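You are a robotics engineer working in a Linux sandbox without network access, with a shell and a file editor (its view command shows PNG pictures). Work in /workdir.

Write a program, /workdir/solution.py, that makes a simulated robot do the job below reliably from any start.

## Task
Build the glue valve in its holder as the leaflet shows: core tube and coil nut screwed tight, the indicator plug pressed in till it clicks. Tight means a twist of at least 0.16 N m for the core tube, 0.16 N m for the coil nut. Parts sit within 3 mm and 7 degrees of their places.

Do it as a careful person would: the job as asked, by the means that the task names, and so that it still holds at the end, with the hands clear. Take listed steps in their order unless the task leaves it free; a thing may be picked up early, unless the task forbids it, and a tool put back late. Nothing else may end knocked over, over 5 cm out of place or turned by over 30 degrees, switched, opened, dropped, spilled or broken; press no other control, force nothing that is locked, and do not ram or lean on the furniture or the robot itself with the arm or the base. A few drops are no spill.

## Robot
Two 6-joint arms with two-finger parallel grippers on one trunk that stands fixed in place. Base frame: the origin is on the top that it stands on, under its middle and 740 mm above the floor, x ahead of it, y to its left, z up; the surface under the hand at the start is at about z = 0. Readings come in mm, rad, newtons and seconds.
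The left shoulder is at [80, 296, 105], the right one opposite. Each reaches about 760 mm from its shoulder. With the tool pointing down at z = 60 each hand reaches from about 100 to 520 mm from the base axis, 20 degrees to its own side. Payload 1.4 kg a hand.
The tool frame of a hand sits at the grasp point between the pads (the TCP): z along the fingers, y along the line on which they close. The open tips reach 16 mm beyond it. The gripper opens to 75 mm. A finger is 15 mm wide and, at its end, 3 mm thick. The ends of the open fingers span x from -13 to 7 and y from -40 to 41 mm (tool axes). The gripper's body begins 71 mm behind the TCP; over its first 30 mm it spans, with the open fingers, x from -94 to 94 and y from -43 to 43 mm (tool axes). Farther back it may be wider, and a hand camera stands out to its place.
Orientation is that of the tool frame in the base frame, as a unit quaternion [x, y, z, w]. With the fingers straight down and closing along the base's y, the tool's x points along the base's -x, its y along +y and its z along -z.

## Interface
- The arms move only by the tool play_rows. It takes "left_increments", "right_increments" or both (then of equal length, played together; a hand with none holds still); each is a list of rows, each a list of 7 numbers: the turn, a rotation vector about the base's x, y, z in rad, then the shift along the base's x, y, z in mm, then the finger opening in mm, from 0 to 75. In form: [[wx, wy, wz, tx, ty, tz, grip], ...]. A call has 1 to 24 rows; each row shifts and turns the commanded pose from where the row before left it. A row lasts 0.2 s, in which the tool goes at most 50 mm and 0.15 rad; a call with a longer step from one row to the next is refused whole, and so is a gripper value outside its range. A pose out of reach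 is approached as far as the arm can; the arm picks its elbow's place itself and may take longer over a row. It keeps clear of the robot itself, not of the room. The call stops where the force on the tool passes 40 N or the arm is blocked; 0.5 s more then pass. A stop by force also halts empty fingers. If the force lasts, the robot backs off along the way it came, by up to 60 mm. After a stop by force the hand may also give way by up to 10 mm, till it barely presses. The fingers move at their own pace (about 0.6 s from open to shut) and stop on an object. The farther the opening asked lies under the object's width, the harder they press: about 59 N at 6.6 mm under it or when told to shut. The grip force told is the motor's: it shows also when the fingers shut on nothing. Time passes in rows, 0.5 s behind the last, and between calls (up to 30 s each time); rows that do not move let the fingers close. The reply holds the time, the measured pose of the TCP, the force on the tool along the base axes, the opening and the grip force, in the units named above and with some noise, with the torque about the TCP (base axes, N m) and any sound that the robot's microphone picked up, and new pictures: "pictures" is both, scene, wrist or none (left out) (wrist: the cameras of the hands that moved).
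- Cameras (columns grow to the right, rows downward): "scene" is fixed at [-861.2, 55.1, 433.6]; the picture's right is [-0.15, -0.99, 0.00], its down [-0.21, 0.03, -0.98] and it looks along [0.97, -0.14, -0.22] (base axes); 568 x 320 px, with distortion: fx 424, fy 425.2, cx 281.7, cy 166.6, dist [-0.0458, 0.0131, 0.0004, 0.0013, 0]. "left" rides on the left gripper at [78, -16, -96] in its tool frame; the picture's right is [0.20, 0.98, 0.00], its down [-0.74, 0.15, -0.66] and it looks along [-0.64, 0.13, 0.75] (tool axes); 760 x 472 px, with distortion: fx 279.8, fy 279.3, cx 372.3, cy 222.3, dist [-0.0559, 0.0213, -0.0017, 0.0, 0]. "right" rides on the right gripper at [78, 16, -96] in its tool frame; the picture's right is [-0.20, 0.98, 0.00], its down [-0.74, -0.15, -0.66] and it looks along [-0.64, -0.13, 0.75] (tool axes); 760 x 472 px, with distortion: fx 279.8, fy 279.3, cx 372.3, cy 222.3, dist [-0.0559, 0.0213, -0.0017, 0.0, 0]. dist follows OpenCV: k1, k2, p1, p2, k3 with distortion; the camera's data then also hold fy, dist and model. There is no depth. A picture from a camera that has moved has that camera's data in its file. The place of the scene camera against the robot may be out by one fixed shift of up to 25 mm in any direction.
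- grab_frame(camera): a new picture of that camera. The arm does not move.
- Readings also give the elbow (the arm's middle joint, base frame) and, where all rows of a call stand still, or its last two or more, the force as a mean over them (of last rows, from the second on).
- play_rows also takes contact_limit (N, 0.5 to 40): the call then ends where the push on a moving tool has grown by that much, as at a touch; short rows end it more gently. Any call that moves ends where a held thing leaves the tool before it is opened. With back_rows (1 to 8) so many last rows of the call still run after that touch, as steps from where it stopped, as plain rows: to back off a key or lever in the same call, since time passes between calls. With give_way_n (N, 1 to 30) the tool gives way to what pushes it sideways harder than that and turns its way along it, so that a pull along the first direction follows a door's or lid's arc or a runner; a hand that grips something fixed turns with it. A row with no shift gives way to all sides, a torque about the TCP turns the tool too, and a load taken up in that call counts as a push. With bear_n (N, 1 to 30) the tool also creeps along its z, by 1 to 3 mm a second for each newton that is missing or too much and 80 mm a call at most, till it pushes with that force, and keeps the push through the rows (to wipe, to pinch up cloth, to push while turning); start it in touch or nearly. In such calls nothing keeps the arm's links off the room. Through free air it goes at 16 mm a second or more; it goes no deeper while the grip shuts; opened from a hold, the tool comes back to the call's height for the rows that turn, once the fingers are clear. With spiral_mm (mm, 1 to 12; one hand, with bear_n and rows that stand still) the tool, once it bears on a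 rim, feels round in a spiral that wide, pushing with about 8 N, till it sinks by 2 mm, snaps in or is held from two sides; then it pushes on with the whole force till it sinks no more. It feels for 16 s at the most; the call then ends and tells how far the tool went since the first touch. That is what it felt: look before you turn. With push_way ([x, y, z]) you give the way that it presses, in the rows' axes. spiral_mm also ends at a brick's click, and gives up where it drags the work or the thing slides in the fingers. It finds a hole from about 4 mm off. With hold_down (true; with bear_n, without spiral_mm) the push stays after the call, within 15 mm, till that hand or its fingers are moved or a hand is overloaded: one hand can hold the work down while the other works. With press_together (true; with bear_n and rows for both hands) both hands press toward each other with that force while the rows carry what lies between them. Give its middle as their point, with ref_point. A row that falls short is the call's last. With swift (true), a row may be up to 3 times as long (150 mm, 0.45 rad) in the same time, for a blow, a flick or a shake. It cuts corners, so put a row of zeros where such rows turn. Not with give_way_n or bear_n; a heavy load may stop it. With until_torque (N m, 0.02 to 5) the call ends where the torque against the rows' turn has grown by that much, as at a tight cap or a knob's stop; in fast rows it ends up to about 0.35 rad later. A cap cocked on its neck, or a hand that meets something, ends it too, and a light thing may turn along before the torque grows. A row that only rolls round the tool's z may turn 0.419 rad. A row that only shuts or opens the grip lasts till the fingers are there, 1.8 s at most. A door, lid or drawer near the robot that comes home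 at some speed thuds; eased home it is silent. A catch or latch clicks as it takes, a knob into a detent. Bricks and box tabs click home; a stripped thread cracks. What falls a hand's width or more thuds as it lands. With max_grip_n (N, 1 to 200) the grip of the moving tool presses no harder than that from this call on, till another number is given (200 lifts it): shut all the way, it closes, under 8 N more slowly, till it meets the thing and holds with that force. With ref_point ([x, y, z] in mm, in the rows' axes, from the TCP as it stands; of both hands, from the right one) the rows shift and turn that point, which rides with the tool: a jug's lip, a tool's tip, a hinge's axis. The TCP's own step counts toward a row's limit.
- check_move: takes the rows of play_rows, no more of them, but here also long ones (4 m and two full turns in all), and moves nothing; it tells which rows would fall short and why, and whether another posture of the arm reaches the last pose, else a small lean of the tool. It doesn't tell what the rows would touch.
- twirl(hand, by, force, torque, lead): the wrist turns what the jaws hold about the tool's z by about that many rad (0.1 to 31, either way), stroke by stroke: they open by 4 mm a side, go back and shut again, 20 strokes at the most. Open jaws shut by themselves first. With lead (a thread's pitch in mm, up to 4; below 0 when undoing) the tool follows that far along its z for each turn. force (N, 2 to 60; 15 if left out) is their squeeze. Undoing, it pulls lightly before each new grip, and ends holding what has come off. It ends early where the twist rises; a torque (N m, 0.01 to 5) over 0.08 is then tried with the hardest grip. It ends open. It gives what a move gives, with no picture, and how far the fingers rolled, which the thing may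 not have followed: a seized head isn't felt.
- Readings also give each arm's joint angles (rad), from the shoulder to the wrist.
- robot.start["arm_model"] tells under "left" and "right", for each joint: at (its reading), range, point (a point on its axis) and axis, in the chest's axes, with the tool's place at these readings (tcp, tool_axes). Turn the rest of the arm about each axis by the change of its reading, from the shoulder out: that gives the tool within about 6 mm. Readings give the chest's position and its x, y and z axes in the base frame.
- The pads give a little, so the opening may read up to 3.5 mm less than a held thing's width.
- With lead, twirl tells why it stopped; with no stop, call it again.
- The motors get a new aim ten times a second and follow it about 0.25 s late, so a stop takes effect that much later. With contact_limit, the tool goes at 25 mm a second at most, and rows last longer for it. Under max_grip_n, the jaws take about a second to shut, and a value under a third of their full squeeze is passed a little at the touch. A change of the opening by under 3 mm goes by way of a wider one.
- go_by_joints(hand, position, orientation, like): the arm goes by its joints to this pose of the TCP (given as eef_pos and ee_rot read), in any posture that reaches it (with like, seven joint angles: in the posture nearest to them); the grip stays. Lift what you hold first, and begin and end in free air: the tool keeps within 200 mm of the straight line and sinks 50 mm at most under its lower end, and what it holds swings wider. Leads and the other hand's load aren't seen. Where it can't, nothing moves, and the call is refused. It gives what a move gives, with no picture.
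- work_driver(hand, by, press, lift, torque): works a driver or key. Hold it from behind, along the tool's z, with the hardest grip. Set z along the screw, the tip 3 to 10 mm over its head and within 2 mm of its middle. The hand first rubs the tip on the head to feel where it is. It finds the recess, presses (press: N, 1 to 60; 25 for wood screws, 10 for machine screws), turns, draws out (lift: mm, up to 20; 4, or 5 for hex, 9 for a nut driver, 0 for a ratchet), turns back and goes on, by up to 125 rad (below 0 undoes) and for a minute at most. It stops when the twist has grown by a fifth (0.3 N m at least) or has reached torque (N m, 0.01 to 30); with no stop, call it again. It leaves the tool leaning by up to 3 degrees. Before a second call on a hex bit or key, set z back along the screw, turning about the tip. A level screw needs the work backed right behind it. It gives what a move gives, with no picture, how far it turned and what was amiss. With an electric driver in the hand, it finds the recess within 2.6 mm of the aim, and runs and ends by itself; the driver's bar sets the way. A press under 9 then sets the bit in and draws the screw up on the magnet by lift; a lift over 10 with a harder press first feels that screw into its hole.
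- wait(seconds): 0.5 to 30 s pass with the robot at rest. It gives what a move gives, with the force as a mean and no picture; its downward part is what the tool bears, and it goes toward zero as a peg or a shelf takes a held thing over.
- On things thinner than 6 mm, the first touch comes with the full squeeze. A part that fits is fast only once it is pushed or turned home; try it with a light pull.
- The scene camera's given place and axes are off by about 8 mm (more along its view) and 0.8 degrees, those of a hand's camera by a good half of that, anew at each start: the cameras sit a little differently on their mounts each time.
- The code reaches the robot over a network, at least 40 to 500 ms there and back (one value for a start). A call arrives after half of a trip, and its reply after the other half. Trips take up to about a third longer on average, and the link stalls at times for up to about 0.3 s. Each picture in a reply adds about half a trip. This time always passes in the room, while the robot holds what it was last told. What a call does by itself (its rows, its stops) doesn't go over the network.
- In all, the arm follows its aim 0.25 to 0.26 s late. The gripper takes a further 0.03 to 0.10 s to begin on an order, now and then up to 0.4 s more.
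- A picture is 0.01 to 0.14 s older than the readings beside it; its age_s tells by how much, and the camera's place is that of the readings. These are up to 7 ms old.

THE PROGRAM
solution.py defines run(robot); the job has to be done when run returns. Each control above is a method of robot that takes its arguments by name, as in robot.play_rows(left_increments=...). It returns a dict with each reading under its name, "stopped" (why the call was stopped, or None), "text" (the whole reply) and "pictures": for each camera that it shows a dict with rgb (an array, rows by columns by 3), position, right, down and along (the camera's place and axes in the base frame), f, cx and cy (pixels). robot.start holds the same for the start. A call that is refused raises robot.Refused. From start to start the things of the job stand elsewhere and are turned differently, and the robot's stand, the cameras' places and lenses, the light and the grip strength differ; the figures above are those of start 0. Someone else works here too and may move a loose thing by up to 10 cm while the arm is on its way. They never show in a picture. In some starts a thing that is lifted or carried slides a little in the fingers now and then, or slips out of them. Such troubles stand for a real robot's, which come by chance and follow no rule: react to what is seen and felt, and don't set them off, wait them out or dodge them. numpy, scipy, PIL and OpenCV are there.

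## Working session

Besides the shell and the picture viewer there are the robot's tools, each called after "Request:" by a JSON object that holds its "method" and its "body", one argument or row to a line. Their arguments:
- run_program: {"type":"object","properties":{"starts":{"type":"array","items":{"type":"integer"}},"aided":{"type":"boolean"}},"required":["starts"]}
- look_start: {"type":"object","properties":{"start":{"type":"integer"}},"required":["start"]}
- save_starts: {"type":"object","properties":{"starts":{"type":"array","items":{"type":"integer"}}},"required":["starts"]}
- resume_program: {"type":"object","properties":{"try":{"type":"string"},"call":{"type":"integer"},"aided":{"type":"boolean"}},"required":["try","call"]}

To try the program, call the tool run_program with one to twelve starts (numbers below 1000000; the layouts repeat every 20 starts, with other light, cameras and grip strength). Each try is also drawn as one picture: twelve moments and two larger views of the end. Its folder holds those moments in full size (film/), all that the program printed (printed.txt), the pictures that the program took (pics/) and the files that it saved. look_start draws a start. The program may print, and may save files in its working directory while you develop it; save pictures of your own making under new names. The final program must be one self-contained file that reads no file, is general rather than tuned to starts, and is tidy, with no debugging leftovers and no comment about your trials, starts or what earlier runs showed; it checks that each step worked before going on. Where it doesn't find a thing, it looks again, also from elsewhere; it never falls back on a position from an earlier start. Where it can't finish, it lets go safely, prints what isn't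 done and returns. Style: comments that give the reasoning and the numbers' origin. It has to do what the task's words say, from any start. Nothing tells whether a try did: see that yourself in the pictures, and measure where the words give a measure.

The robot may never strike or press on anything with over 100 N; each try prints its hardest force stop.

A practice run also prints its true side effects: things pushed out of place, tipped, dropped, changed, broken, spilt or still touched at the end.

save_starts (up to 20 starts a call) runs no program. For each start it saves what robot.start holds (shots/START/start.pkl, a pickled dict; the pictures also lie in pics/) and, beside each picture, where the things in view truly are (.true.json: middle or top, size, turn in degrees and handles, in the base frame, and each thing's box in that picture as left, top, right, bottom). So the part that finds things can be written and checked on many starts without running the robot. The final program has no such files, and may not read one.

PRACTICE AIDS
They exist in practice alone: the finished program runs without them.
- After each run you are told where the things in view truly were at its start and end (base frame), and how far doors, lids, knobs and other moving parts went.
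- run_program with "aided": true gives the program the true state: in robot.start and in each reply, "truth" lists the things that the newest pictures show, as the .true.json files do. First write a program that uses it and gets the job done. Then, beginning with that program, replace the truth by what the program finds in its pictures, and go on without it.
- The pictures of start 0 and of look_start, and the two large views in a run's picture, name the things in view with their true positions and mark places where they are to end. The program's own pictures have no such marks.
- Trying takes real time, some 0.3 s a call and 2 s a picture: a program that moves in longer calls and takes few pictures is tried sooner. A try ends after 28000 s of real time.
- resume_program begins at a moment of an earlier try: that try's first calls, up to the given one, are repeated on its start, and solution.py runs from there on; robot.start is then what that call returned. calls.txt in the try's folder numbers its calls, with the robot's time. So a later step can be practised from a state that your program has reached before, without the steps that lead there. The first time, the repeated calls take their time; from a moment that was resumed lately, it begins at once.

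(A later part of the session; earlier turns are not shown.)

```bash
cd /workdir && cat src/h_find.py src/i_room.py
```

```text
# ---------------------------------------------------------------- finding things

KEY = {**dict.fromkeys(MODELS, GREY), 'holder': RED, 'rack': BLACK, 'coil': BLACK, 'body': BLUE, 'nozzle': BRASS, 'nut': BRASS}

IN_RACK = {'spring': 24, 'plug': 21}        # the height of the part's foot in one of the rack's four holes

# What a pixel (column: the paint seen) says for a thing that has a paint there (row). Steel
# mirrors the wood. The first row is for a margin round the thing, where it should have ended.
#                wood blue brass grey black red hidden
GAIN = {WOOD: [0, -1, -1, -1, -1, -1, -.1],
        BLUE: [-1, 1, -.5, .2, .3, -.5, 0],
        BRASS: [-.7, -.5, 1, -.3, 0, -.2, 0],
        GREY: [-.25, -.5, -.5, 1, 0, -.5, 0],
        BLACK: [-1, -.3, .2, .2, 1, -.3, 0],
        RED: [-.7, -.5, 0, 0, .2, 1, 0],
        MIRROR: [0, -.5, 0, .7, 0, -.5, 0]}


def blobs(mask):
    """Middle and size (pixels) of each connected patch of a mask."""
    mask = cv2.morphologyEx(mask.astype(np.uint8), cv2.MORPH_OPEN, np.ones((2, 2)))
    stats, middles = cv2.connectedComponentsWithStats(cv2.morphologyEx(mask, cv2.MORPH_CLOSE, np.ones((5, 5))))[2:]
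    return zip(middles[1:], stats[1:, cv2.CC_STAT_AREA])


def middle_of(name):
    corners = corners_of(MODELS[name])
    return (corners.min(0) + corners.max(0)) / 2, norm(np.ptp(corners, axis=0)) / 2


def resting(name, R, spot=(0, 0)):
    """The pose in which a thing, turned by R, touches the bench with its middle over a spot."""
    return pose(np.r_[spot - apply(R, middle_of(name)[0])[:2], -apply(R, corners_of(MODELS[name]))[:, 2].min()]) @ R


def ways_to_rest(name):
    """How a thing can be turned when it rests on the bench: upright first, then lying with its x up."""
    upright, lying, over = turn(Y, (0, -90, 180))
    return {'holder': [upright], 'rack': [upright], 'needle': [lying],
            'tube': [upright, turn(Y, -99.5)]                   # on its collar's rim and its shoulder
            }.get(name, [upright, lying, over] + [*turn(X, (-90, 90))] * (name not in ROUND))


@functools.lru_cache
def stances(name):
    """The same as poses, at turns 20 degrees apart."""
    return [resting(name, spin @ R) for R in ways_to_rest(name)
            for spin in turn(Z, [0] if name in ROUND and abs(R[2, 2]) > .9 else range(0, 360, 20))]


Sighting = collections.namedtuple('Sighting', 'merit T shot views usual')     # views: in how many its edges fit


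class Finder:
    """Looks for one thing in some pictures: first by its paints, then by its edges."""

    def __init__(self, world, name, shots, near, within):
        self.world, self.name, self.shots, self.near, self.within = world, name, shots, near, within
        self.middle, self.radius = middle_of(name)
        self.paints = {shot: world.unexplained(shot, name) for shot in shots}

    def match(self, shot, T, reach):
        """How well the thing's paints agree with a picture (up to 1), and its pose, best shifted by
        up to `reach` sixteenths of its radius."""
        middle = apply(T, self.middle)
        centre, step = shot.pixels(middle), self.radius * shot.K[0, 0] / max((middle - shot.eye) @ shot.T[:3, 2], 50) / 16
        grid = lambda n: centre + step * np.mgrid[-n:n + 1, -n:n + 1].T
        drawn = cast([(MODELS[self.name], T)], shot.eye, shot.rays(grid(19)).reshape(-1, 3))[1].reshape(39, 39)
        seen = label_at(self.paints[shot], grid(19 + reach))
        margin = cv2.dilate(drawn, np.ones((7, 7))).astype(bool) & ~cv2.dilate(drawn, np.ones((3, 3))).astype(bool)
        total = lambda values, mask: cv2.matchTemplate(np.float32(values), np.float32(mask), cv2.TM_CCORR)
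        mean = lambda paint, mask: total(np.take(GAIN[paint], seen), mask) / np.maximum(total(seen != HIDDEN, mask), .6 * mask.sum() + .1)
        weights = np.sqrt(np.bincount(drawn[drawn > 0]))        # small patches, like the red inlet, tell the turn
        scores = mean(0, margin) + sum(mean(paint, drawn == paint) * w / weights.sum() for paint, w in enumerate(weights) if w)
        best = np.unravel_index(scores.argmax(), scores.shape)
        return scores[best], pose(shot.at_height(grid(reach)[best], middle[2]) - middle) @ T

    def guesses(self, shot):
        """For each patch of the thing's main paint and of about its size, the stances that match best."""
        leaflet = [(MODELS[name], self.world.at(name)) for name in self.world.carrier if name == 'leaflet']
        for centre, pixels in blobs(self.paints[shot] == KEY[self.name]):
            spot = shot.at_height(centre, 15)
            sight = spot - shot.eye
            size = np.sqrt(pixels) * (sight @ shot.T[:3, 2]) / shot.K[0, 0] / self.radius
            within = min(400 + 4 * self.radius, first_hit(leaflet, shot.eye, unit(sight)[None])[0])
            if norm(sight) < within and .25 < size < 2.2 and pixels > 20 and norm(spot[:2] - self.near) < self.within:
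                on_plate = self.name in PARTS and (abs(apply(inv(self.world.at('holder')), spot)[:2]) < (62, 44)).all()
                for floor in (0, 8)[:1 + on_plate]:
                    poses = [pose(shot.at_height(centre, m[2] + floor) - m) @ T for T in stances(self.name) for m in [apply(T, self.middle)]
                             if self.name != 'holder' or T[:3, 1] @ spot > 0]       # its lettering faces the worker
                    yield from sorted((self.match(shot, T, 8) for T in poses), key=lambda match: -match[0] * self.usual(match[1]))[:3]

    def seats(self):
        """Sightings of the spring or the plug in the rack's holes.

        The white leaflet may be right behind them, so clear edges are enough; an empty hole's fit to 0.37 in the mean.
        """
        for x in (-66, -22, 22, 66) if self.name in IN_RACK and 'rack' in self.world.carrier else ():
            T = self.world.at('rack') @ pose((x, 0, IN_RACK[self.name]))
            points = apply(T, part_points(self.name)[:, :3])
            size = {shot: shot.shows(points, self.world.hiding(shot, but=[self.name])).mean() / norm(shot.eye - T[:3, 3]) for shot in self.shots}
            shots = [shot for shot in sorted(size, key=size.get, reverse=True)[:3] if size[shot] >= max(size.values()) / 2]
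            edges, poses = map(np.array, zip(*(self.check(shot, T) for shot in shots)))
            if edges.mean() > .45 or edges.max() > .36 and self.scores(T).max() > .15:
                yield Sighting(edges.mean(), poses[edges.argmax()], shots[edges.argmax()], (edges > .36).sum(), True)

    def spots(self):
        """The likeliest poses on the bench, each with the picture that gave it."""
        guesses = [(score, T, shot) for shot in self.shots for score, T in self.guesses(shot) if score > .1]
        things, distinct = self.world.placed(but=[self.name, 'holder']), []
        for _, T, shot in sorted(guesses, key=lambda guess: -guess[0]):
            if len(distinct) < 20 and not any(self.alike(T, other) for other, _ in distinct):
                distinct += [(T, shot)] * int(gap_to(things, moved_balls(T, part_points(self.name))[None])[0] > -7)
        for T, shot in sorted(distinct, key=lambda guess: -self.scores(guess[0]).sum() * self.usual(guess[0]))[:6]:
            middle = pose(apply(T, self.middle))
            turned = [self.match(shot, middle @ spin @ inv(middle) @ T, 3) for spin in turn(Z, range(-15, 16, 5))]
            yield max(turned, key=lambda match: match[0])[1], shot

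    def scores(self, T):
        """The paints' agreement in each picture; those from afar count less."""
        return np.array([self.match(shot, T, 5)[0] * min(1, 350 / norm(shot.eye - T[:3, 3])) ** 2 for shot in self.shots])

    def alike(self, T, other):
        turned = angle_between(T[:3, 2], other[:3, 2]) if self.name in ROUND else norm(rotvec(T @ inv(other))) / DEG
        return turned < 25 and norm(apply(T, self.middle) - apply(other, self.middle)) < min(self.radius / 2, 15)

    def usual(self, T):
        """Of stances that look much alike, the one in which such a thing is laid out is the likelier."""
        as_laid_out = abs(T[2, 2] - ways_to_rest(self.name)[0][2, 2]) < .1 and T[2, 3] > IN_RACK.get(self.name, 0) - 5
        return 1.25 if as_laid_out else 1

    def check(self, shot, T):
        """Lay the model on the picture's edges. Gives their quality and the pose, at the same height."""
        cov = self.world.belief.cov(against((T, 0), shot.frame)) + self.world.looseness(self.name, T)
        fit = Fit(shot, MODELS[self.name], T, cov, self.world.hiding(shot, but=[self.name]))
        was, found = apply(T, self.middle), apply(fit.T, self.middle)
        spin = turn(Z, rotvec(fit.T @ inv(T))[2] / DEG)
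        return fit.quality * min(1, fit.count / 30), pose(shot.at_height(shot.pixels(found), was[2])) @ spin @ pose(-was) @ T

    def on_bench(self):
        """Sightings on the bench. The edges of other things fit to 0.35 at most."""
        for T, shot in self.spots():
            quality, T = self.check(shot, T)
            paint = self.scores(T)
            others = [self.shots[k] for k in np.argsort(-paint)[:3] if paint[k] > .1 and self.shots[k] is not shot]
            edges = np.array([quality] + [self.check(other, T)[0] for other in others[:2]])
            if edges.max() > .36 and paint.max() > .15:
                yield Sighting(edges.mean() * paint.clip(-.1).sum() * self.usual(T), T, shot, (edges > .36).sum(), self.usual(T) > 1)

    def best(self):
        found = self.shots and (list(self.seats()) or list(self.on_bench()))
        return max(found, key=lambda sighting: sighting.merit, default=None)

    def accept(self, sighting):
        T, first, world = sighting.T, sighting.shot, self.world
        aside = np.sqrt(world.belief.cov(against((T, 0), first.frame)).diagonal()[:2].max())
        world.set_down(self.name, T, world.looseness(self.name, T) + spread((aside, aside, 0), 0))
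        world.review(sorted(self.shots, key=lambda shot: (shot is not first, shot.arm is not first.arm, norm(shot.eye - T[:3, 3]))), [self.name])


def find_leaflet(world):
    """It stands behind the holder, facing the same way: a footprint with wood before and beside it."""
    cell, best = 5, []
    spots = np.mgrid[-450:451:cell, 0:451:cell].T
    shape = np.ones((22, 96), np.float32)           # 110 x 480 mm
    shape[6:, 6:-6] = -.5
    for yaw in range(-12, 13, 2):
        T = world.at('holder') @ turn(Z, yaw)
        wood = world.wood_at(apply(T, np.insert(spots, 2, 0, -1))[..., :2]).astype(np.float32)
        _, score, _, (u, v) = cv2.minMaxLoc(cv2.matchTemplate(wood, shape, cv2.TM_CCORR))
        best.append((score / abs(shape).sum(), T @ pose((*spots[v, u] + [47.5 * cell, 5.5 * cell + 96], 0))))
    return max(best, key=lambda found: found[0])[1]


# ---------------------------------------------------------------- room to move

def finger_balls():
    """Balls (x, y from the pad, z, radius) that fill a finger's wedge."""
    balls = []
    for z in (14.5, 11, 7, 2, -4, -11, -20, -30, -41, -53):
        far, thick = np.interp(-z, [-14, 8, 58], [-2.7, -21.6, -62]), np.interp(-z, [-16, 8, 58], [3.2, 6.2, 26])
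        r = thick / 2
        balls += [(x, r, z, r) for x in np.linspace(7.3 - r, far + r, int(np.clip((7.3 - far) / thick, 3, 5)))]
    return np.array(balls)


FINGER = finger_balls()
PALM = np.array([(x, y, -75, 14) for x in (-58, -40, -22) for y in (-50, -25, 0, 25, 50)]
                + [(-44, 0, -112, 42), (-44, 0, -160, 42), (30, 0, -105, 24), (78, 16, -98, 22), (78, -16, -98, 22)])
HAND = np.vstack([FINGER, FINGER * [1, -1, 1, 1], PALM])
FINGERTIP = HAND[:, 2] > -25


def hand_balls(opening):
    """The hand's balls for an opening, or for a stack of them."""
    outward = np.outer(np.repeat([1, -1, 0], [len(FINGER), len(FINGER), len(PALM)]), [0, .5, 0, 0])
    return HAND + np.multiply.outer(opening, outward)


@functools.lru_cache
def part_points(name):
    """Points on a part's edges, as balls of no size."""
    points = np.vstack([solid.edges(eye, 7)[0] for solid in MODELS[name] for eye in (np.array([300, 200, 400.]), np.array([-300, -200, -400.]))])
    points = points[np.unique(np.round(points / 5), axis=0, return_index=True)[1]]
    return np.c_[points, np.zeros(len(points))]


def moved_balls(T, balls):
    centres = balls[..., :3] @ np.swapaxes(T[..., :3, :3], -1, -2) + T[..., None, :3, 3]
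    return np.concatenate([centres, np.broadcast_to(balls[..., 3:], centres.shape[:-1] + (1,))], -1)


def link_balls(arm, q):
    """Balls along the upper arm and the forearm (up to 80 mm thick), the wrist and the motor that juts from it."""
    _, joints, axes = arm.links.chain(q)
    share = np.linspace(0, 1, 6)[:, None]
    centres = np.concatenate([joints[..., k, None, :] * (1 - share) + joints[..., k + 1, None, :] * share for k in (1, 2)]
                             + [joints[..., 4:5, :] - [[0], [60]] * axes[..., 4:5, :]], -2)
    return np.concatenate([centres, np.full(centres.shape[:-1] + (1,), 45.)], -1)


def gap_to_arm(arm, q, balls):
    """From an arm in a posture, less 60 mm: at up to that distance the robot's own guard stops the arms."""
    theirs = np.vstack([moved_balls(arm.tool(q), np.vstack([hand_balls(75)[::8], PALM[::2], PALM[-5:]])), link_balls(arm, q)])
    mine = balls[..., (balls.reshape(-1, *balls.shape[-2:])[0, :, 3] > 20) | (np.arange(balls.shape[-2]) % 4 == 0), None, :]
    return (norm(mine[..., :3] - theirs[:, :3]) - mine[..., 3] - theirs[:, 3]).min((-1, -2)) - 60


def gap_to(placed, balls, far=40.):
    """Least distance, up to `far`, of each set of balls (n, m, 4) from (model, pose) pairs."""
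    flat = balls.reshape(-1, 4)
    gap = np.full(len(flat), far)
    for model, T in placed:
        local, corners = apply(inv(T), flat[:, :3]), corners_of(model)
        outside = np.maximum(corners.min(0) - local, local - corners.max(0)).max(1)
        near = np.flatnonzero(outside - flat[:, 3] < gap)
        for solid in model if len(near) else ():
            gap[near] = np.minimum(gap[near], solid.distance(local[near]) - flat[near, 3])
    return gap.reshape(balls.shape[:-1]).min(-1)


def height_of(balls):
    return (balls[..., 2] - balls[..., 3]).min(-1)
```

```bash
cd /workdir && cat src/j_motion.py
```

```text
# ---------------------------------------------------------------- moving

# Friction keeps each joint behind its aim: degrees going up and going down, and degrees more for
# each N m that it carries. Measured at the ends of slow moves.
LAG = np.array([[.3, .4, .85, .75, .8, .7], [.3, .45, 1.15, .55, .8, .9]]) * DEG
LAG_BY_LOAD = np.array([[0, .065, 0, 0, 0, 0], [0, .12, 0, .7, 0, 0]]) * DEG
LEVER = np.array([380, 380, 300, 240, 170, 90.])     # about how many mm of the hand a rad of each joint moves


class Rig:
    """The robot's controls, for arms that stick and trail."""

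    def __init__(self, robot):
        self.robot, self.reply, self.world = robot, robot.start, World(robot.start)
        self.snapped, self.recent = False, []
        for arm in self.world.arms.values():
            arm.aim, arm.home, arm.grip = arm.q, arm.q, 75.
            arm.kick = np.zeros((2, 6))             # what a pulse needs beyond the lag to start a joint

    def call(self, control, **arguments):
        self.reply = getattr(self.robot, control)(**arguments)
        for arm in self.world.arms.values():
            arm.read(self.reply)
        self.snapped |= any(sound in self.reply['text'].partition('heard')[2][:40] for sound in ('snap', 'click'))

    def play(self, arm, aims, **options):
        """Give the motors these aims, one a row."""
        path = [arm.aim]
        for aim in np.clip(aims, *(arm.links.range + [.006, -.006]).T):
            change = change_to(*arm.links.tool(np.array([aim, path[-1]])))
            n = int(max(norm(change[:3]) / 45, norm(change[3:]) / .14)) + 1     # the limits of a row
            path += list(np.linspace(path[-1], aim, n + 1)[1:])
        poses = arm.links.tool(np.array(path))
        rows = [[*map(float, np.roll(change_to(b, a), 3)), float(arm.grip)] for a, b in zip(poses, poses[1:])]
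        for first in range(0, len(rows), 24):
            self.call('play_rows', **{arm.name + '_increments': rows[first:first + 24]}, **options)
            stopped = self.reply['stopped'] or 'short by' in self.reply['text'] and 'it fell short of its aim'
            if (held := self.held_by(arm)) and arm.opening < 3:
                self.world.lose(held)
                stopped = 'the %s slipped out' % held
            if stopped:
                self.realign(arm)
                raise Trouble('the %s arm stopped: %s' % (arm.name, stopped))
        arm.aim = path[-1]

    def realign(self, arm):
        """Give the present pose as the aim.

        Rows count from the last aim, and their sum drifts from it by 0.01 degrees a call; after
        a stop it is not known at all.
        """
        arm.aim = arm.q
        with contextlib.suppress(self.robot.Refused):
            self.call('go_by_joints', hand=arm.name, position=list(self.reply[arm.name + '_eef_pos']),
                      orientation=list(self.reply[arm.name + '_ee_rot']), like=list(self.reply[arm.name + '_joint angles']))

    @staticmethod
    def lag(arm, q, way):
        return np.where(way > 0, *LAG + LAG_BY_LOAD * abs(arm.links.weight(q)))

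    def follow(self, arm, path):
        """Lead the joints through these postures, each aim ahead by the joint's lag."""
        if arm.links.slack(path).min() < -2:
            raise Trouble('a move leaves the reach of the %s arm' % arm.name)
        path = np.vstack([arm.q, path])
        aims, way, mark = [], np.zeros(6), path[0]
        for q in path[1:]:
            clear = abs(q - mark) > .1 * DEG
            way, mark = np.where(clear, np.sign(q - mark), way), np.where(clear, q, mark)
            aims.append(q + way * self.lag(arm, q, way))
        aims = [aim if abs(arm.links.angles(arm.links.tool(aim)) - aim).max() < .01 else q for aim, q in zip(aims, path[1:])]
        self.play(arm, aims + aims[-1:])

    def pulse(self, arm, wanted):
        """Move joints by fractions of a degree.

        A joint that is pulled steadily breaks loose with a jump of 0.3 degrees. A short pull
        that is taken back moves it by about 0.7 of what lies beyond a threshold; the
        thresholds are learnt from what each pulse did.
        """
        before, way = arm.q, np.sign(wanted)
        side = (way < 0).astype(int), np.arange(6)
        beyond = np.minimum(abs(wanted) / .7, abs(wanted) + .15 * DEG)
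        size = 1.05 * self.lag(arm, before, way) + arm.kick[side] + beyond
        self.play(arm, [before + way * size] * 2 + [before + wanted])
        done = (arm.q - before) * way
        short = abs(wanted) - done + np.where(done < .04 * DEG, .06 * DEG, 0)
        arm.kick[side] = np.clip(arm.kick[side] + abs(way) * np.clip(.8 * short, -.25 * DEG, .25 * DEG), -.5 * DEG, .7 * DEG)

    def settle(self, arm, goal, point=None, mm=.3, degrees=.6, height=.8, tries=12):
        """Bring the tool to a pose. `point` (tool frame) is what has to be right to `mm` sideways."""
        point = pose(np.zeros(3) if point is None else point)
        scale = 1 / np.r_[mm, mm, height, np.full(3, degrees * DEG)]
        subsets = np.array(list(itertools.product((0, 1), repeat=6)))
        for k in range(tries + 1):
            T = arm.T
            miss = change_to(goal @ point, T @ point) * scale
            if max(norm(miss[:2]), abs(miss[2]), norm(miss[3:])) < 1:
                return True
            if k == tries:
                return False
            # Each joint that moves adds an error of its own (0.06 degrees at best), so move as few as will do.
            J = scale[:, None] * (carry(T[:3, :3] @ point[:3, 3]) @ arm.links.jacobian(arm.q))
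            A = J * subsets[:, None, :]
            steps = np.linalg.solve(A.transpose(0, 2, 1) @ A + np.eye(6), (miss @ A)[..., None])[..., 0]
            scatter = norm(J.T) * .055 * DEG * subsets
            self.pulse(arm, steps[(norm(miss - steps @ J.T) ** 2 + norm(scatter) ** 2).argmin()])

    def line(self, arm, goal, step=8.):
        """Go straight to a pose, `step` mm a row."""
        T = arm.T
        change = change_to(goal, T)
        n = int(max(norm(change[:3]) / step, norm(change[3:]) * 200 / step)) + 1
        self.follow(arm, arm.angles(np.array([nudge(T, change * k / n) for k in range(1, n + 1)])))

    def held_by(self, arm):
        return next((name for name, carrier in self.world.carrier.items() if carrier is arm), None)

    def room(self, arm, q):
        """For postures: the distance from all known things, and the height above the bench.

        More than 550 mm to the side the bench is not surveyed, and counts as 70 mm higher.
        """
        held = self.held_by(arm)
        balls = hand_balls(arm.opening)
        if held:
            balls = np.vstack([balls, moved_balls(self.world.belief.value[held], part_points(held))])
        balls = np.concatenate([moved_balls(arm.tool(q), balls), link_balls(arm, q)[:, 3:]], 1)
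        other = self.world.other(arm)
        gap = np.minimum(gap_to(self.world.placed(but=[held]), balls), gap_to_arm(other, other.q, balls))
        return np.c_[gap, height_of(balls - (abs(balls[..., 1:2]) > 550) * [0, 0, 70, 0])]

    def route(self, arm, goal):
        """Postures from here to `goal` that keep 20 mm from things and 75 mm above the bench.

        The height clears any loose part, wherever someone may have put it. Both margins
        shrink toward the ends. Detours lift the hand by leaning the shoulder back.
        """
        ends = np.array([arm.q, goal])
        at_ends, chance = self.room(arm, ends), np.random.default_rng(0)
        lifts = [(a, b) for a in (0, 8, 16, 28) for b in (0, 8, 16, 28)]
        detours = [ends - np.outer(lift, [0, DEG, 0, 0, 0, 0]) for lift in sorted(lifts, key=sum)]
        detours += [ends + chance.normal([0, -.4, 0, 0, 0, 0], [.2, .5, .3, .4, .2, .5], (2, 6)) * k / 150 for k in range(20, 220)]
        for via in detours:
            corners = [ends[0], *via, ends[1]]
            path = np.vstack([np.linspace(a, b, int(norm((b - a) * LEVER) / 12) + 2)[1:] for a, b in zip(corners, corners[1:])])
            if arm.links.slack(via).min() < min(2, arm.links.slack(ends).min()):
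                continue
            from_ends = norm(arm.tool(path)[:, None, :3, 3] - arm.tool(ends)[:, :3, 3])
            needed = np.minimum([20, 75], (at_ends - 1 + from_ends[..., None] * [.1, .4]).min(1))
            if (self.room(arm, path) > needed).all():
                return corners
        raise Trouble('no free way for the %s arm' % arm.name)

    def travel(self, arm, goal):
        """Go to a posture through free air, slowly near both ends."""
        corners = np.array(self.route(arm, goal))
        arm.kick *= .6
        marks = np.r_[0, np.cumsum(norm(np.diff(corners, axis=0) * LEVER) + 1e-6)]
        steps, s = list(marks[1:]), 0
        while (s := s + min(42, 8 + .6 * min(s, marks[-1] - s))) < marks[-1] - 3:
            if abs(marks - s).min() > 4:
                steps.append(s)
        steps = np.unique(np.round(steps, 3))
        self.follow(arm, np.array([np.interp(steps, marks, joint) for joint in corners.T]).T)
        self.realign(arm)

    def fingers(self, arm, opening, force=200):
        arm.grip = opening
        self.play(arm, [arm.aim], max_grip_n=force)

    def picture(self, arm):
        self.play(arm, [arm.aim], pictures='wrist')
        return self.reply['pictures'][arm.name]

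    def look(self, arm):
        """Take a picture and correct the poses of all that it shows."""
        shot = Shot(self.picture(arm), arm)
        self.world.track(shot)
        self.recent = [shot]
        return shot
```

```bash
cd /workdir && cat src/k_plan.py
```

```text
# ---------------------------------------------------------------- where parts go, and how to hold them

class Step:
    """How a part goes in: its nose (a height on it) enters at the mouth (a point) of its mate.

    Depths count down from there. clear: it passes over what is built so far. gates: it has to be
    lined up, and it is through. lead: the hand has to bring it this far. enough: seen this deep, it is past any catch
    (or on its thread). seat: it ends. grips: (height of the pads on it, its width there, directions,
    how poor a hold that is). yaws: its allowed turns against the mate, if it is not round.
    """

    def __init__(self, mate, mouth, nose, depths, grips, yaws=None, squeeze=30, gates=((0, 2.5),)):
        self.mate, self.mouth, self.nose = mate, mouth, nose
        self.clear, self.lead, self.enough, self.seat = depths
        self.grips, self.yaws, self.squeeze, self.gates = grips, yaws, squeeze, gates


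ANY = range(0, 360, 10)
BESIDE_SOCKET = (*range(-20, 21, 10), *range(150, 211, 10))     # farther round, a closing finger meets it and turns the coil
STEPS = {
    'body': Step('holder', (0, 0, 35.8), 0, (-7, 10, 8, 10), [(20, 36, (0, 180), 0), (33.5, 19.7, ANY, 3)], yaws=(0,)),
    'nozzle': Step('body', (0, 0, 35.3), 20.8, (-28, 3.5, 24, 26.5), [(33.2, 12.9, ANY, 0), (25.5, 12.9, ANY, 2), (13, 7.2, ANY, 4)],
                   gates=((0, 1.5),)),
    'needle': Step('body', (0, 0, 35.3), 14.8, (-22, 6, 6, 8.5), [(30, 12.6, ANY, 0), (20, 12.6, ANY, 3)]),
    'spring': Step('needle', (0, 0, 48), 0, (-8, 6, 4.5, 8), [(15.3, 12, ANY, 0), (8, 12, ANY, 3)], squeeze=15),
    'tube': Step('body', (0, 0, 35.7), 0, (-42, 6.5, 4.5, 9.7), [(28, 18, ANY, 0)], gates=((-24, -20), (0, 2.5))),
    'coil': Step('tube', (0, 0, 50), 0, (-22, 36, 33, 36), [(20, 35.8, BESIDE_SOCKET, 0), (34.5, 35.8, ANY, 4)], yaws=(180,)),
    'nut': Step('tube', (0, 0, 65), 0, (-7, 6, 4, 14), [(11, 26.2, ANY, 0), (7, 26.2, ANY, 3)]),
    'plug': Step('coil', (33.3, 0, 26), 0, (-17, 8, 5.5, 8), [(22, 17.8, (0, 180), 0), (27, 21.6, (90, 270), 3)], yaws=(0, 180)),
}


def place_of(world, name, depth, yaw=0):
    """A part's pose on its way into the valve."""
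    step = STEPS[name]
    mouth = apply(world.at(step.mate), step.mouth)
    facing = heading(world.at('coil' if name == 'plug' else 'holder')[:, 0])
    return pose(mouth - (depth + step.nose) * Z) @ turn(Z, facing + yaw)


def depth_of(world, name):
    return place_of(world, name, 0)[2, 3] - world.at(name)[2, 3]


def at_valve(world, name):
    """Whether a part is on, in or over its place."""
    return norm((world.last_seen(name) - place_of(world, name, 0))[:2, 3]) < 15


def lifted(T, heights):
    """Poses (..., 4, 4) raised by each of some heights: (..., n, 4, 4)."""
    return pose(np.outer(heights, Z)) @ T[..., None, :, :]


@functools.lru_cache
def grasps_of(name):
    """All ways to hold a part, as a table.

    `tool` is the tool's pose in the part's frame. Grasps of one `kind` differ only by a turn
    about the part's axis. A thin part that lies is held by the very ends of the pads, and
    one that has rolled against something, as a last resort, from end to end.
    """
    rows = []
    for height, width, directions, poor in STEPS[name].grips:
        for lean, back in itertools.product(np.arange(-150, 151, 7.5), (0, 2, 3.5) if width < 14 else (0, 2)):
            if not back or 40 < abs(lean) < 140:
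                tools = pose(height * Z) @ turn(Z, directions) @ turn(Y, 180 - lean) @ pose(-PAD - back * Z)
                free = gap_to([(MODELS[name], np.eye(4))], moved_balls(tools, hand_balls(width + 2))) > .5
                # The hand may come 4 mm too deep; a finger should not then land on the part.
                risky = gap_to([(MODELS[name], np.eye(4))], moved_balls(tools @ pose(4 * Z), hand_balls(width + 12))) < .5
                kind = len(rows)
                rows += [(tools[k], width, kind, poor + back / 2 + 8 * risky[k]) for k in np.flatnonzero(free)]
    length = 2 * middle_of(name)[0][2]
    for way in (90, -90) * (name in ROUND and length < 60):
        rows += [(tool, length, -1, 25) for tool in pose(length / 2 * Z) @ turn(Z, ANY) @ turn(X, way) @ pose(-PAD - 2 * Z)]
    return np.rec.array(rows, [('tool', float, (4, 4)), ('width', float), ('kind', int), ('poor', float)])


Move = collections.namedtuple('Move', 'cost arm grasp spot')       # spot None: into the valve


class Planner:
    """Chooses arms and grasps for a part. `spent` (mm and degrees) is taken off the safety margins."""

    def __init__(self, world, name, spent=0):
        self.world, self.name, self.step, self.grasps, self.spent = world, name, STEPS[name], grasps_of(name), spent
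        self.things, self.arms = world.placed(but=[name]), list(world.arms.values())

    def cost(self, arm, poses, openings):
        """How poorly an arm can run through each row of tool poses; infinite if it can't."""
        q = arm.angles(poses)
        slack = np.minimum(arm.links.slack(q), np.nan_to_num(q[..., 2]) / DEG - 30).min(1)
        ok = (slack + self.spent > 3.5) & (abs(np.diff(q, axis=1)).max((1, 2)) < 1)
        cost = np.full(len(poses), np.inf)
        if ok.any():
            balls = moved_balls(poses[ok], hand_balls(np.broadcast_to(openings, ok.shape)[ok, None]))
            tips, rest = balls[:, :, FINGERTIP], np.concatenate([balls[:, :, ~FINGERTIP], link_balls(arm, q[ok])[:, :, 3:]], 2)
            gap, floor = gap_to(self.things, tips).min(1), height_of(tips).min(1)
            other = self.world.other(arm)
            wide = np.min([gap_to(self.things, rest), height_of(rest)], (0, 2))
            wide = np.minimum(wide, gap_to_arm(other, other.home, rest[:, 0]) + 5)
            reach = norm(poses[ok, 0, :2, 3] - arm.links.base[:2])
            posture = (q[ok, 0, 4] / DEG / 60) ** 2 + (q[ok, 0, 5] / DEG / 100) ** 2 + (np.maximum(reach - 400, 0) / 100) ** 2
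            with np.errstate(divide='ignore'):
                tight = [4, 1.5, 1, 10] / np.maximum(np.c_[slack[ok] - 3, gap - 1, floor - .7, wide - 5] + self.spent, 0)
            # What looks like clutter may be the floor beyond the bench's edge, so it only weighs heavily.
            cost[ok] = posture + tight.sum(1) + 25 * (self.world.gap_to_clutter(rest[:, 0]) < 10)
        return cost

    def on_bench(self, arm, T, among=True):
        """The cost of each grasp for taking the part from a pose, or for leaving it there."""
        tools = T @ self.grasps.tool
        ok = among & (abs(tools[:, 2, 1]) < .08) & (tools[:, 2, 2] < -.5)       # pads upright, hand from above
        cost = np.full(len(tools), np.inf)
        if ok.any():
            cost[ok] = self.cost(arm, lifted(tools[ok], (0, 14, 30)), self.grasps.width[ok] + 12)
        return cost + self.grasps.poor + 6 * (1 + tools[:, 2, 2])

    def in_valve(self, arm, tools, widths):
        """The cost of leading the part in with these tool poses (in the frame of its place)."""
        low = place_of(self.world, self.name, self.step.lead) @ tools
        ok = low[:, 2, 2] < -.3
        cost = np.full(len(tools), np.inf)
        cost[ok] = self.cost(arm, lifted(low[ok], np.linspace(0, self.step.lead - self.step.clear, 3)),
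                             np.broadcast_to(widths, ok.shape)[ok] + 6)
        # A camera that looks from above tells best how far the part is off to the side.
        sight = low[:, :3, :3] @ unit(PAD - arm.belief.value[arm.name, 'camera'][:3, 3])
        return cost + 4 * (1 - sight[:, 2] ** 2) + 2 * (1 + low[:, 2, 2])

    def to_valve(self, arm):
        """The cost of each grasp at the valve, with the part turned as suits it best."""
        costs = np.min([self.in_valve(arm, turn(Z, yaw) @ self.grasps.tool, self.grasps.width) for yaw in self.step.yaws or (0,)], 0)
        for kind in () if self.step.yaws else np.unique(self.grasps.kind):
            costs[self.grasps.kind == kind] = costs[self.grasps.kind == kind].min()
        return costs

    def best_yaw(self, arm):
        """How to turn the part in the valve, as it sits in the hand now."""
        yaws = np.array(self.step.yaws or range(0, 360, 5))
        costs = self.in_valve(arm, turn(Z, yaws) @ inv(self.world.belief.value[self.name]), arm.opening)
        return yaws[costs.argmin()] if np.isfinite(costs.min()) else None

    def strokes(self, height, width):
        """The arm, and tool poses in the part's frame, that turn it farthest clockwise in one go.

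        With the hand upright the wrist's roll does that; far from the shoulder the hand has to lean.
        """
        place, options = place_of(self.world, self.name, self.step.seat), []
        for arm, lean in itertools.product(self.arms, np.arange(-45, 46, 7.5)):
            tools = pose(height * Z) @ turn(Z, range(720, 0, -6)) @ turn(Y, 180 - lean) @ pose(-PAD)
            fine = np.tile(self.cost(arm, lifted(place @ tools[:60], (0, 10)), width + 14) < 6, 2)
            smooth = abs(np.diff(arm.angles(place @ tools), axis=0)).max(1) < .25
            runs = np.split(np.arange(120), np.flatnonzero(~(fine[:-1] & fine[1:] & smooth)) + 1)
            run = max(runs, key=len)
            options.append((len(run) - abs(lean) / 4, arm, tools[run]))
        _, arm, tools = max(options, key=lambda option: option[0] - 99 * (len(option[2]) < 8))
        if len(tools) < 8:
            raise Trouble('neither hand has room to turn the %s' % self.name)
        return arm, tools

    def cheapest(self, costs, spot=None):
        a, k = np.unravel_index(np.argmin(costs), np.shape(costs))
        return Move(costs[a][k], self.arms[a], self.grasps[k], spot)

    def where_it_is(self):
        costs = np.array([self.on_bench(arm, self.world.at(self.name)) for arm in self.arms])
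        if np.isinf(costs.min()):
            raise Trouble('neither hand can take the %s where it is' % self.name)
        return costs

    def plan(self, avoid=()):
        """The next move: into the valve, or first to a spot on the bench from where that goes well."""
        self.world.respin(self.name, Z)
        T, arms, here = self.world.at(self.name), self.arms, self.where_it_is()
        for move in avoid:                          # what has failed is tried again only if nothing else is left
            here[arms.index(move.arm), norm((self.grasps.tool - move.grasp.tool)[:, :3, :3]).max(1) < .4] += 3
        there = np.array([self.to_valve(arm) for arm in arms])
        moves = [self.cheapest(here + there)]
        if moves[0].cost > there.min() + 9 or np.isinf(there.min()):
            upright = T[2, 2] > .7
            tilts = (-90,) if self.name in ('nozzle', 'needle') else (0,) if upright else (0, -90) if T[2, 2] > -.7 else (-90, 90)
            for spot in self.spots(turn(Y, tilts)):
                onward = min((self.on_bench(arm, spot, c < there.min() + 4) + c).min() for arm, c in zip(arms, there))
                if np.isinf(onward) and T[2, 2] > -.7 and len(moves) + np.isfinite(moves[0].cost) > 1:
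                    continue
                leave = np.array([self.on_bench(arm, spot, c < here.min() + 4) for arm, c in zip(arms, here)])
                move = self.cheapest(here + leave, spot)
                moves += [move._replace(cost=3 + move.cost / 3 + min(onward, 60 - 20 * spot[2, 2]))] * int(np.isfinite(move.cost))
        move = min(moves, key=lambda move: move.cost)
        if np.isinf(move.cost):
            raise Trouble('neither hand can bring the %s into the valve' % self.name)
        return move

    def spots(self, turns):
        """Poses for the part on free bench before the robot, in one of these stances."""
        chance = np.random.default_rng(1)
        spots = chance.uniform((190, -330), (430, 330), (1500, 2))
        bare = (self.world.wood_at(spots[:, None] + np.mgrid[-40:41:10, -40:41:10].reshape(2, -1).T) > -.3).all(1)
        free = gap_to(self.things, spots[:, None] @ np.eye(2, 4) + [0, 0, 10, 0], 100) > 60
        return [resting(self.name, turn(Z, chance.uniform(0, 360)) @ chance.choice(turns), spot) for spot in spots[bare & free][:250]]

    def spot_for(self, arm):
        """Where to leave the part as the hand holds it now: at rest if that can be, else as it is turned."""
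        self.world.respin(self.name, -arm.T[:3, 2])
        held, ways = self.world.belief.value[self.name], ways_to_rest(self.name)
        for R in [*ways[:2][::-1 if self.name == 'nozzle' else 1], *ways[2:], pose(R=self.world.at(self.name)[:3, :3])]:
            spots = np.array(self.spots([R]))
            costs = self.cost(arm, lifted(spots @ inv(held), (1, 14, 30)), arm.opening + 9)
            if np.isfinite(costs.min()):
                return spots[costs.argmin()]
        raise Trouble('no place to put the %s down' % self.name)
```

```bash
cd /workdir && cat src/l_handle.py
```

```text
# ---------------------------------------------------------------- taking and leaving parts

class Hands(Rig):
    @staticmethod
    def stance(arm, inward, reach, height, pitch):
        """A posture with the tool in the arm's own plane; `inward` and `pitch` in degrees."""
        swivel = turn(Z, -inward * np.sign(arm.links.base[1]))
        return arm.angles(pose((*arm.links.base[:2], height)) @ swivel @ pose(reach * X) @ turn(Y, 180 - pitch))

    def choose_home(self, arm):
        """Where an idle arm waits: swung outward, as far as the wall allows."""
        homes = np.array([self.stance(arm, -outward, 180, 160, 3) for outward in range(0, 61, 10)])
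        arm.home = homes[np.cumprod(self.room(arm, homes[1:])[:, 0] > 30).sum()]

    def park(self, arm):
        if norm(arm.q - arm.home) > .1:
            self.travel(arm, arm.home)

    def make_way(self, arm):
        """Park the other arm; if this one bars its way, this one first."""
        try:
            self.park(self.world.other(arm))
        except Trouble:
            self.park(arm)
            self.park(self.world.other(arm))

    def raised(self, arm, q, mm):
        """A posture with the tool higher by leaning the shoulder back, and no other joint moved."""
        return q - np.multiply.outer(mm, [0, 1, 0, 0, 0, 0]) / -arm.links.jacobian(q)[2, 1]

    def sink(self, arm, mm):
        """Lower (or raise) the tool with the shoulder alone: the other joints stick, so it does not stray."""
        self.follow(arm, self.raised(arm, arm.q, -np.linspace(0, mm, int(abs(mm)) + 2)[1:]))

    def above(self, arm, T, mm):
        """A tool pose higher up: straight, or on the shoulder's arc where the wrist is at its end."""
        straight = pose(mm * Z) @ T
        return straight if arm.links.slack(arm.angles(straight)) > 2 else arm.tool(self.raised(arm, arm.angles(T), mm))

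    def lift(self, arm, mm):
        """Go up; a held part that is in the valve comes out of it all the way."""
        held = self.held_by(arm)
        if held and at_valve(self.world, held):
            mm = max(mm, depth_of(self.world, held) - STEPS[held].clear + 3)
        self.line(arm, self.above(arm, arm.T, mm), 4)

    def overhead(self, arm, T):
        """A posture over a tool pose, with the hand and its load clear of any loose part."""
        q = arm.angles(self.above(arm, T, 30))
        return self.raised(arm, q, max(0, 76 - self.room(arm, q[None])[0, 1]))

    def viewpoint(self, arm, points, distances, across=None):
        """A free posture from which the camera shows these points, from the side of `across` if given."""
        target, eye = points.mean(0), self.world.belief.value[arm.name, 'camera'][:3, 3]
        sights = (turn(Z, range(0, 360, 15))[:, None] @ turn(Y, range(110, 180, 12))).reshape(-1, 1, 1, 4, 4)
        # The target stands 22 degrees off the tool's axis: in the picture, and clear of the fingers.
        poses = pose(target) @ sights @ pose(np.outer(distances, -Z))[:, None] @ turn(Z, range(0, 360, 20)) @ turn(Y, 22) @ pose(-eye)
        q = arm.angles(poses.reshape(-1, 4, 4))
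        q = q[(arm.links.slack(q) > 5) & (q[:, 2] > 25 * DEG)]
        eyes = arm.tool(q)[:, :3] @ np.r_[eye, 1]
        merit = -norm(eyes - target) / 150 - (q[:, 4] ** 2 + q[:, 5] ** 2) / 10
        if across is not None:
            merit += 2 * norm(np.cross(unit(target - eyes), unit(across))) + abs(np.cross(unit(target - eyes), unit(across))[:, 2])
        other = self.world.other(arm)
        hiding, found = self.world.placed() + [(hand_model(round(other.opening)), other.T)], []
        order = np.argsort(-merit)
        for some in np.array_split(order, len(order) // 100 + 1) if len(order) else ():
            for k in some[(self.room(arm, q[some]) > [35, 76]).all(1)][:30]:
                sight = points - eyes[k]
                found.append((merit[k] + 4 * np.mean(first_hit(hiding, eyes[k], unit(sight)) > norm(sight) - 1), k))
            if len(found) > 100:
                break
        return q[max(found)[1]] if found else None

    def lookout(self, points, across=None):
        """A picture of some points by the nearer hand that is free and can see them, or None."""
        for arm in sorted(self.world.arms.values(), key=lambda arm: norm(arm.links.base - points.mean(0))):
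            with contextlib.suppress(Trouble):
                self.make_way(arm)
                view = self.viewpoint(arm, points, (190, 240, 310), across)
                if view is not None:
                    self.fingers(arm, 75)
                    self.travel(arm, view)
                    return self.look(arm)

    def find(self, name, near, within, shots, looks=16):
        """Look for a thing, from ever new places, till two pictures agree on it."""
        world, shots, checks = self.world, list(shots), 0
        spots = near + np.mgrid[-1:1:11j, -1:1:11j].T.reshape(-1, 2) * within
        spots = np.insert(spots[(norm(spots - near) <= within) & (spots[:, 0] > 100)], 2, 10, 1)
        spots = spots[gap_to(world.placed(but=MODELS.keys() - {'leaflet'}), np.insert(spots, 3, 0, 1)[:, None]) > 20]
        order = norm(spots[:, :2] - near) / within
        for _ in range(looks):
            finder = Finder(world, name, shots, near, within)
            sighting = finder.best()
            if sighting and sighting.views > 1 and (sighting.usual or checks):
                return finder.accept(sighting)
            if sighting and (checks := checks + 1) % 3:
                points = apply(sighting.T, part_points(name)[:, :3])
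                shot = self.lookout(points, points.mean(0) - shots[-1].eye)
            else:
                # Next is the spot that pictures have shown least, the nearer ones first.
                seen = sum((label_at(finder.paints[shot], shot.pixels(spots[None]))[0] != HIDDEN) * (250 / norm(spots - shot.eye)) ** 2 for shot in shots)
                k = (seen + order).argmin()
                order[k] += 2
                shot = self.lookout(spots[k] + 25 * np.array([X, -X, Y, -Y]))
            shots += [shot] * bool(shot)
        raise Trouble('the %s is not to be found' % name)

    def expect(self, arm, name, least=.35):
        """Look whether a part, and any other loose thing in view, is where it should be."""
        world, shot = self.world, self.look(arm)
        fit = shot.seen.get(name)
        missing = [other for other in LOOSE if other != name and other in world.carrier and world.is_gone(shot, other)]
        for other in missing:
            world.lose(other)
        if missing or fit is None or fit.quality < least or fit.surprise > 5:
            raise Trouble('the %s is not seen where it was' % (missing + [name])[0])

    def reach(self, arm, goal, look):
        """Bring the open fingers down to the pose goal(), with a look() at each stage."""
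        self.travel(arm, self.overhead(arm, goal()))
        look(.35)
        self.line(arm, self.above(arm, goal(), 30))
        self.settle(arm, self.above(arm, goal(), 30), PAD, 2.5, 3, 6)
        self.line(arm, self.above(arm, goal(), 14), 5)
        look(.3)
        self.settle(arm, self.above(arm, goal(), 14), PAD, 1.2, 1.5, 4)
        self.line(arm, pose(2 * Z) @ goal(), 4)
        self.settle(arm, goal(), PAD, .7, 1.5, .7)
        look(.22)
        self.settle(arm, goal(), PAD, .7, 1.5, .7)

    def seize(self, name, move):
        world, arm, grasp = self.world, move.arm, move.grasp
        self.make_way(arm)
        self.fingers(arm, grasp.width + 12)
        middle = carry(-world.at(name)[:3, :3] @ middle_of(name)[0])
        world.belief.loosen(name, middle @ spread((2, 2, 0), (0, 0, 6.1)) @ middle.T)     # it may have been nudged
        self.reach(arm, lambda: world.at(name) @ grasp.tool, lambda least: self.expect(arm, name, least))
        self.fingers(arm, 0, STEPS[name].squeeze)
        if not -4 < arm.opening - grasp.width < 2:
            raise Trouble('the fingers closed to %.0f mm on the %s' % (arm.opening, name))
        world.grasped(name, arm)
        self.look(arm)

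    def take(self, name, move):
        self.seize(name, move)
        self.lift(move.arm, 30)
        self.expect(move.arm, name, .3)

    def let_go(self, arm, name):
        """Open the fingers a little and lift them clear."""
        self.play(arm, [arm.q])
        self.world.attach(name, None)
        self.fingers(arm, arm.opening + 9)
        self.lift(arm, 24)

    def put_down(self, name, arm, spot):
        world = self.world
        goal = lambda height: pose(height * Z) @ spot @ inv(world.belief.value[name])
        self.make_way(arm)
        self.travel(arm, self.overhead(arm, goal(0)))
        self.line(arm, goal(12))
        self.look(arm)
        self.settle(arm, goal(8), PAD, 3, 1, 4)
        self.line(arm, goal(-1), 3)
        self.look(arm)
        self.let_go(arm, name)
        world.belief.loosen(name, spread((2, 2, 1), 2))
        self.look(arm)
```

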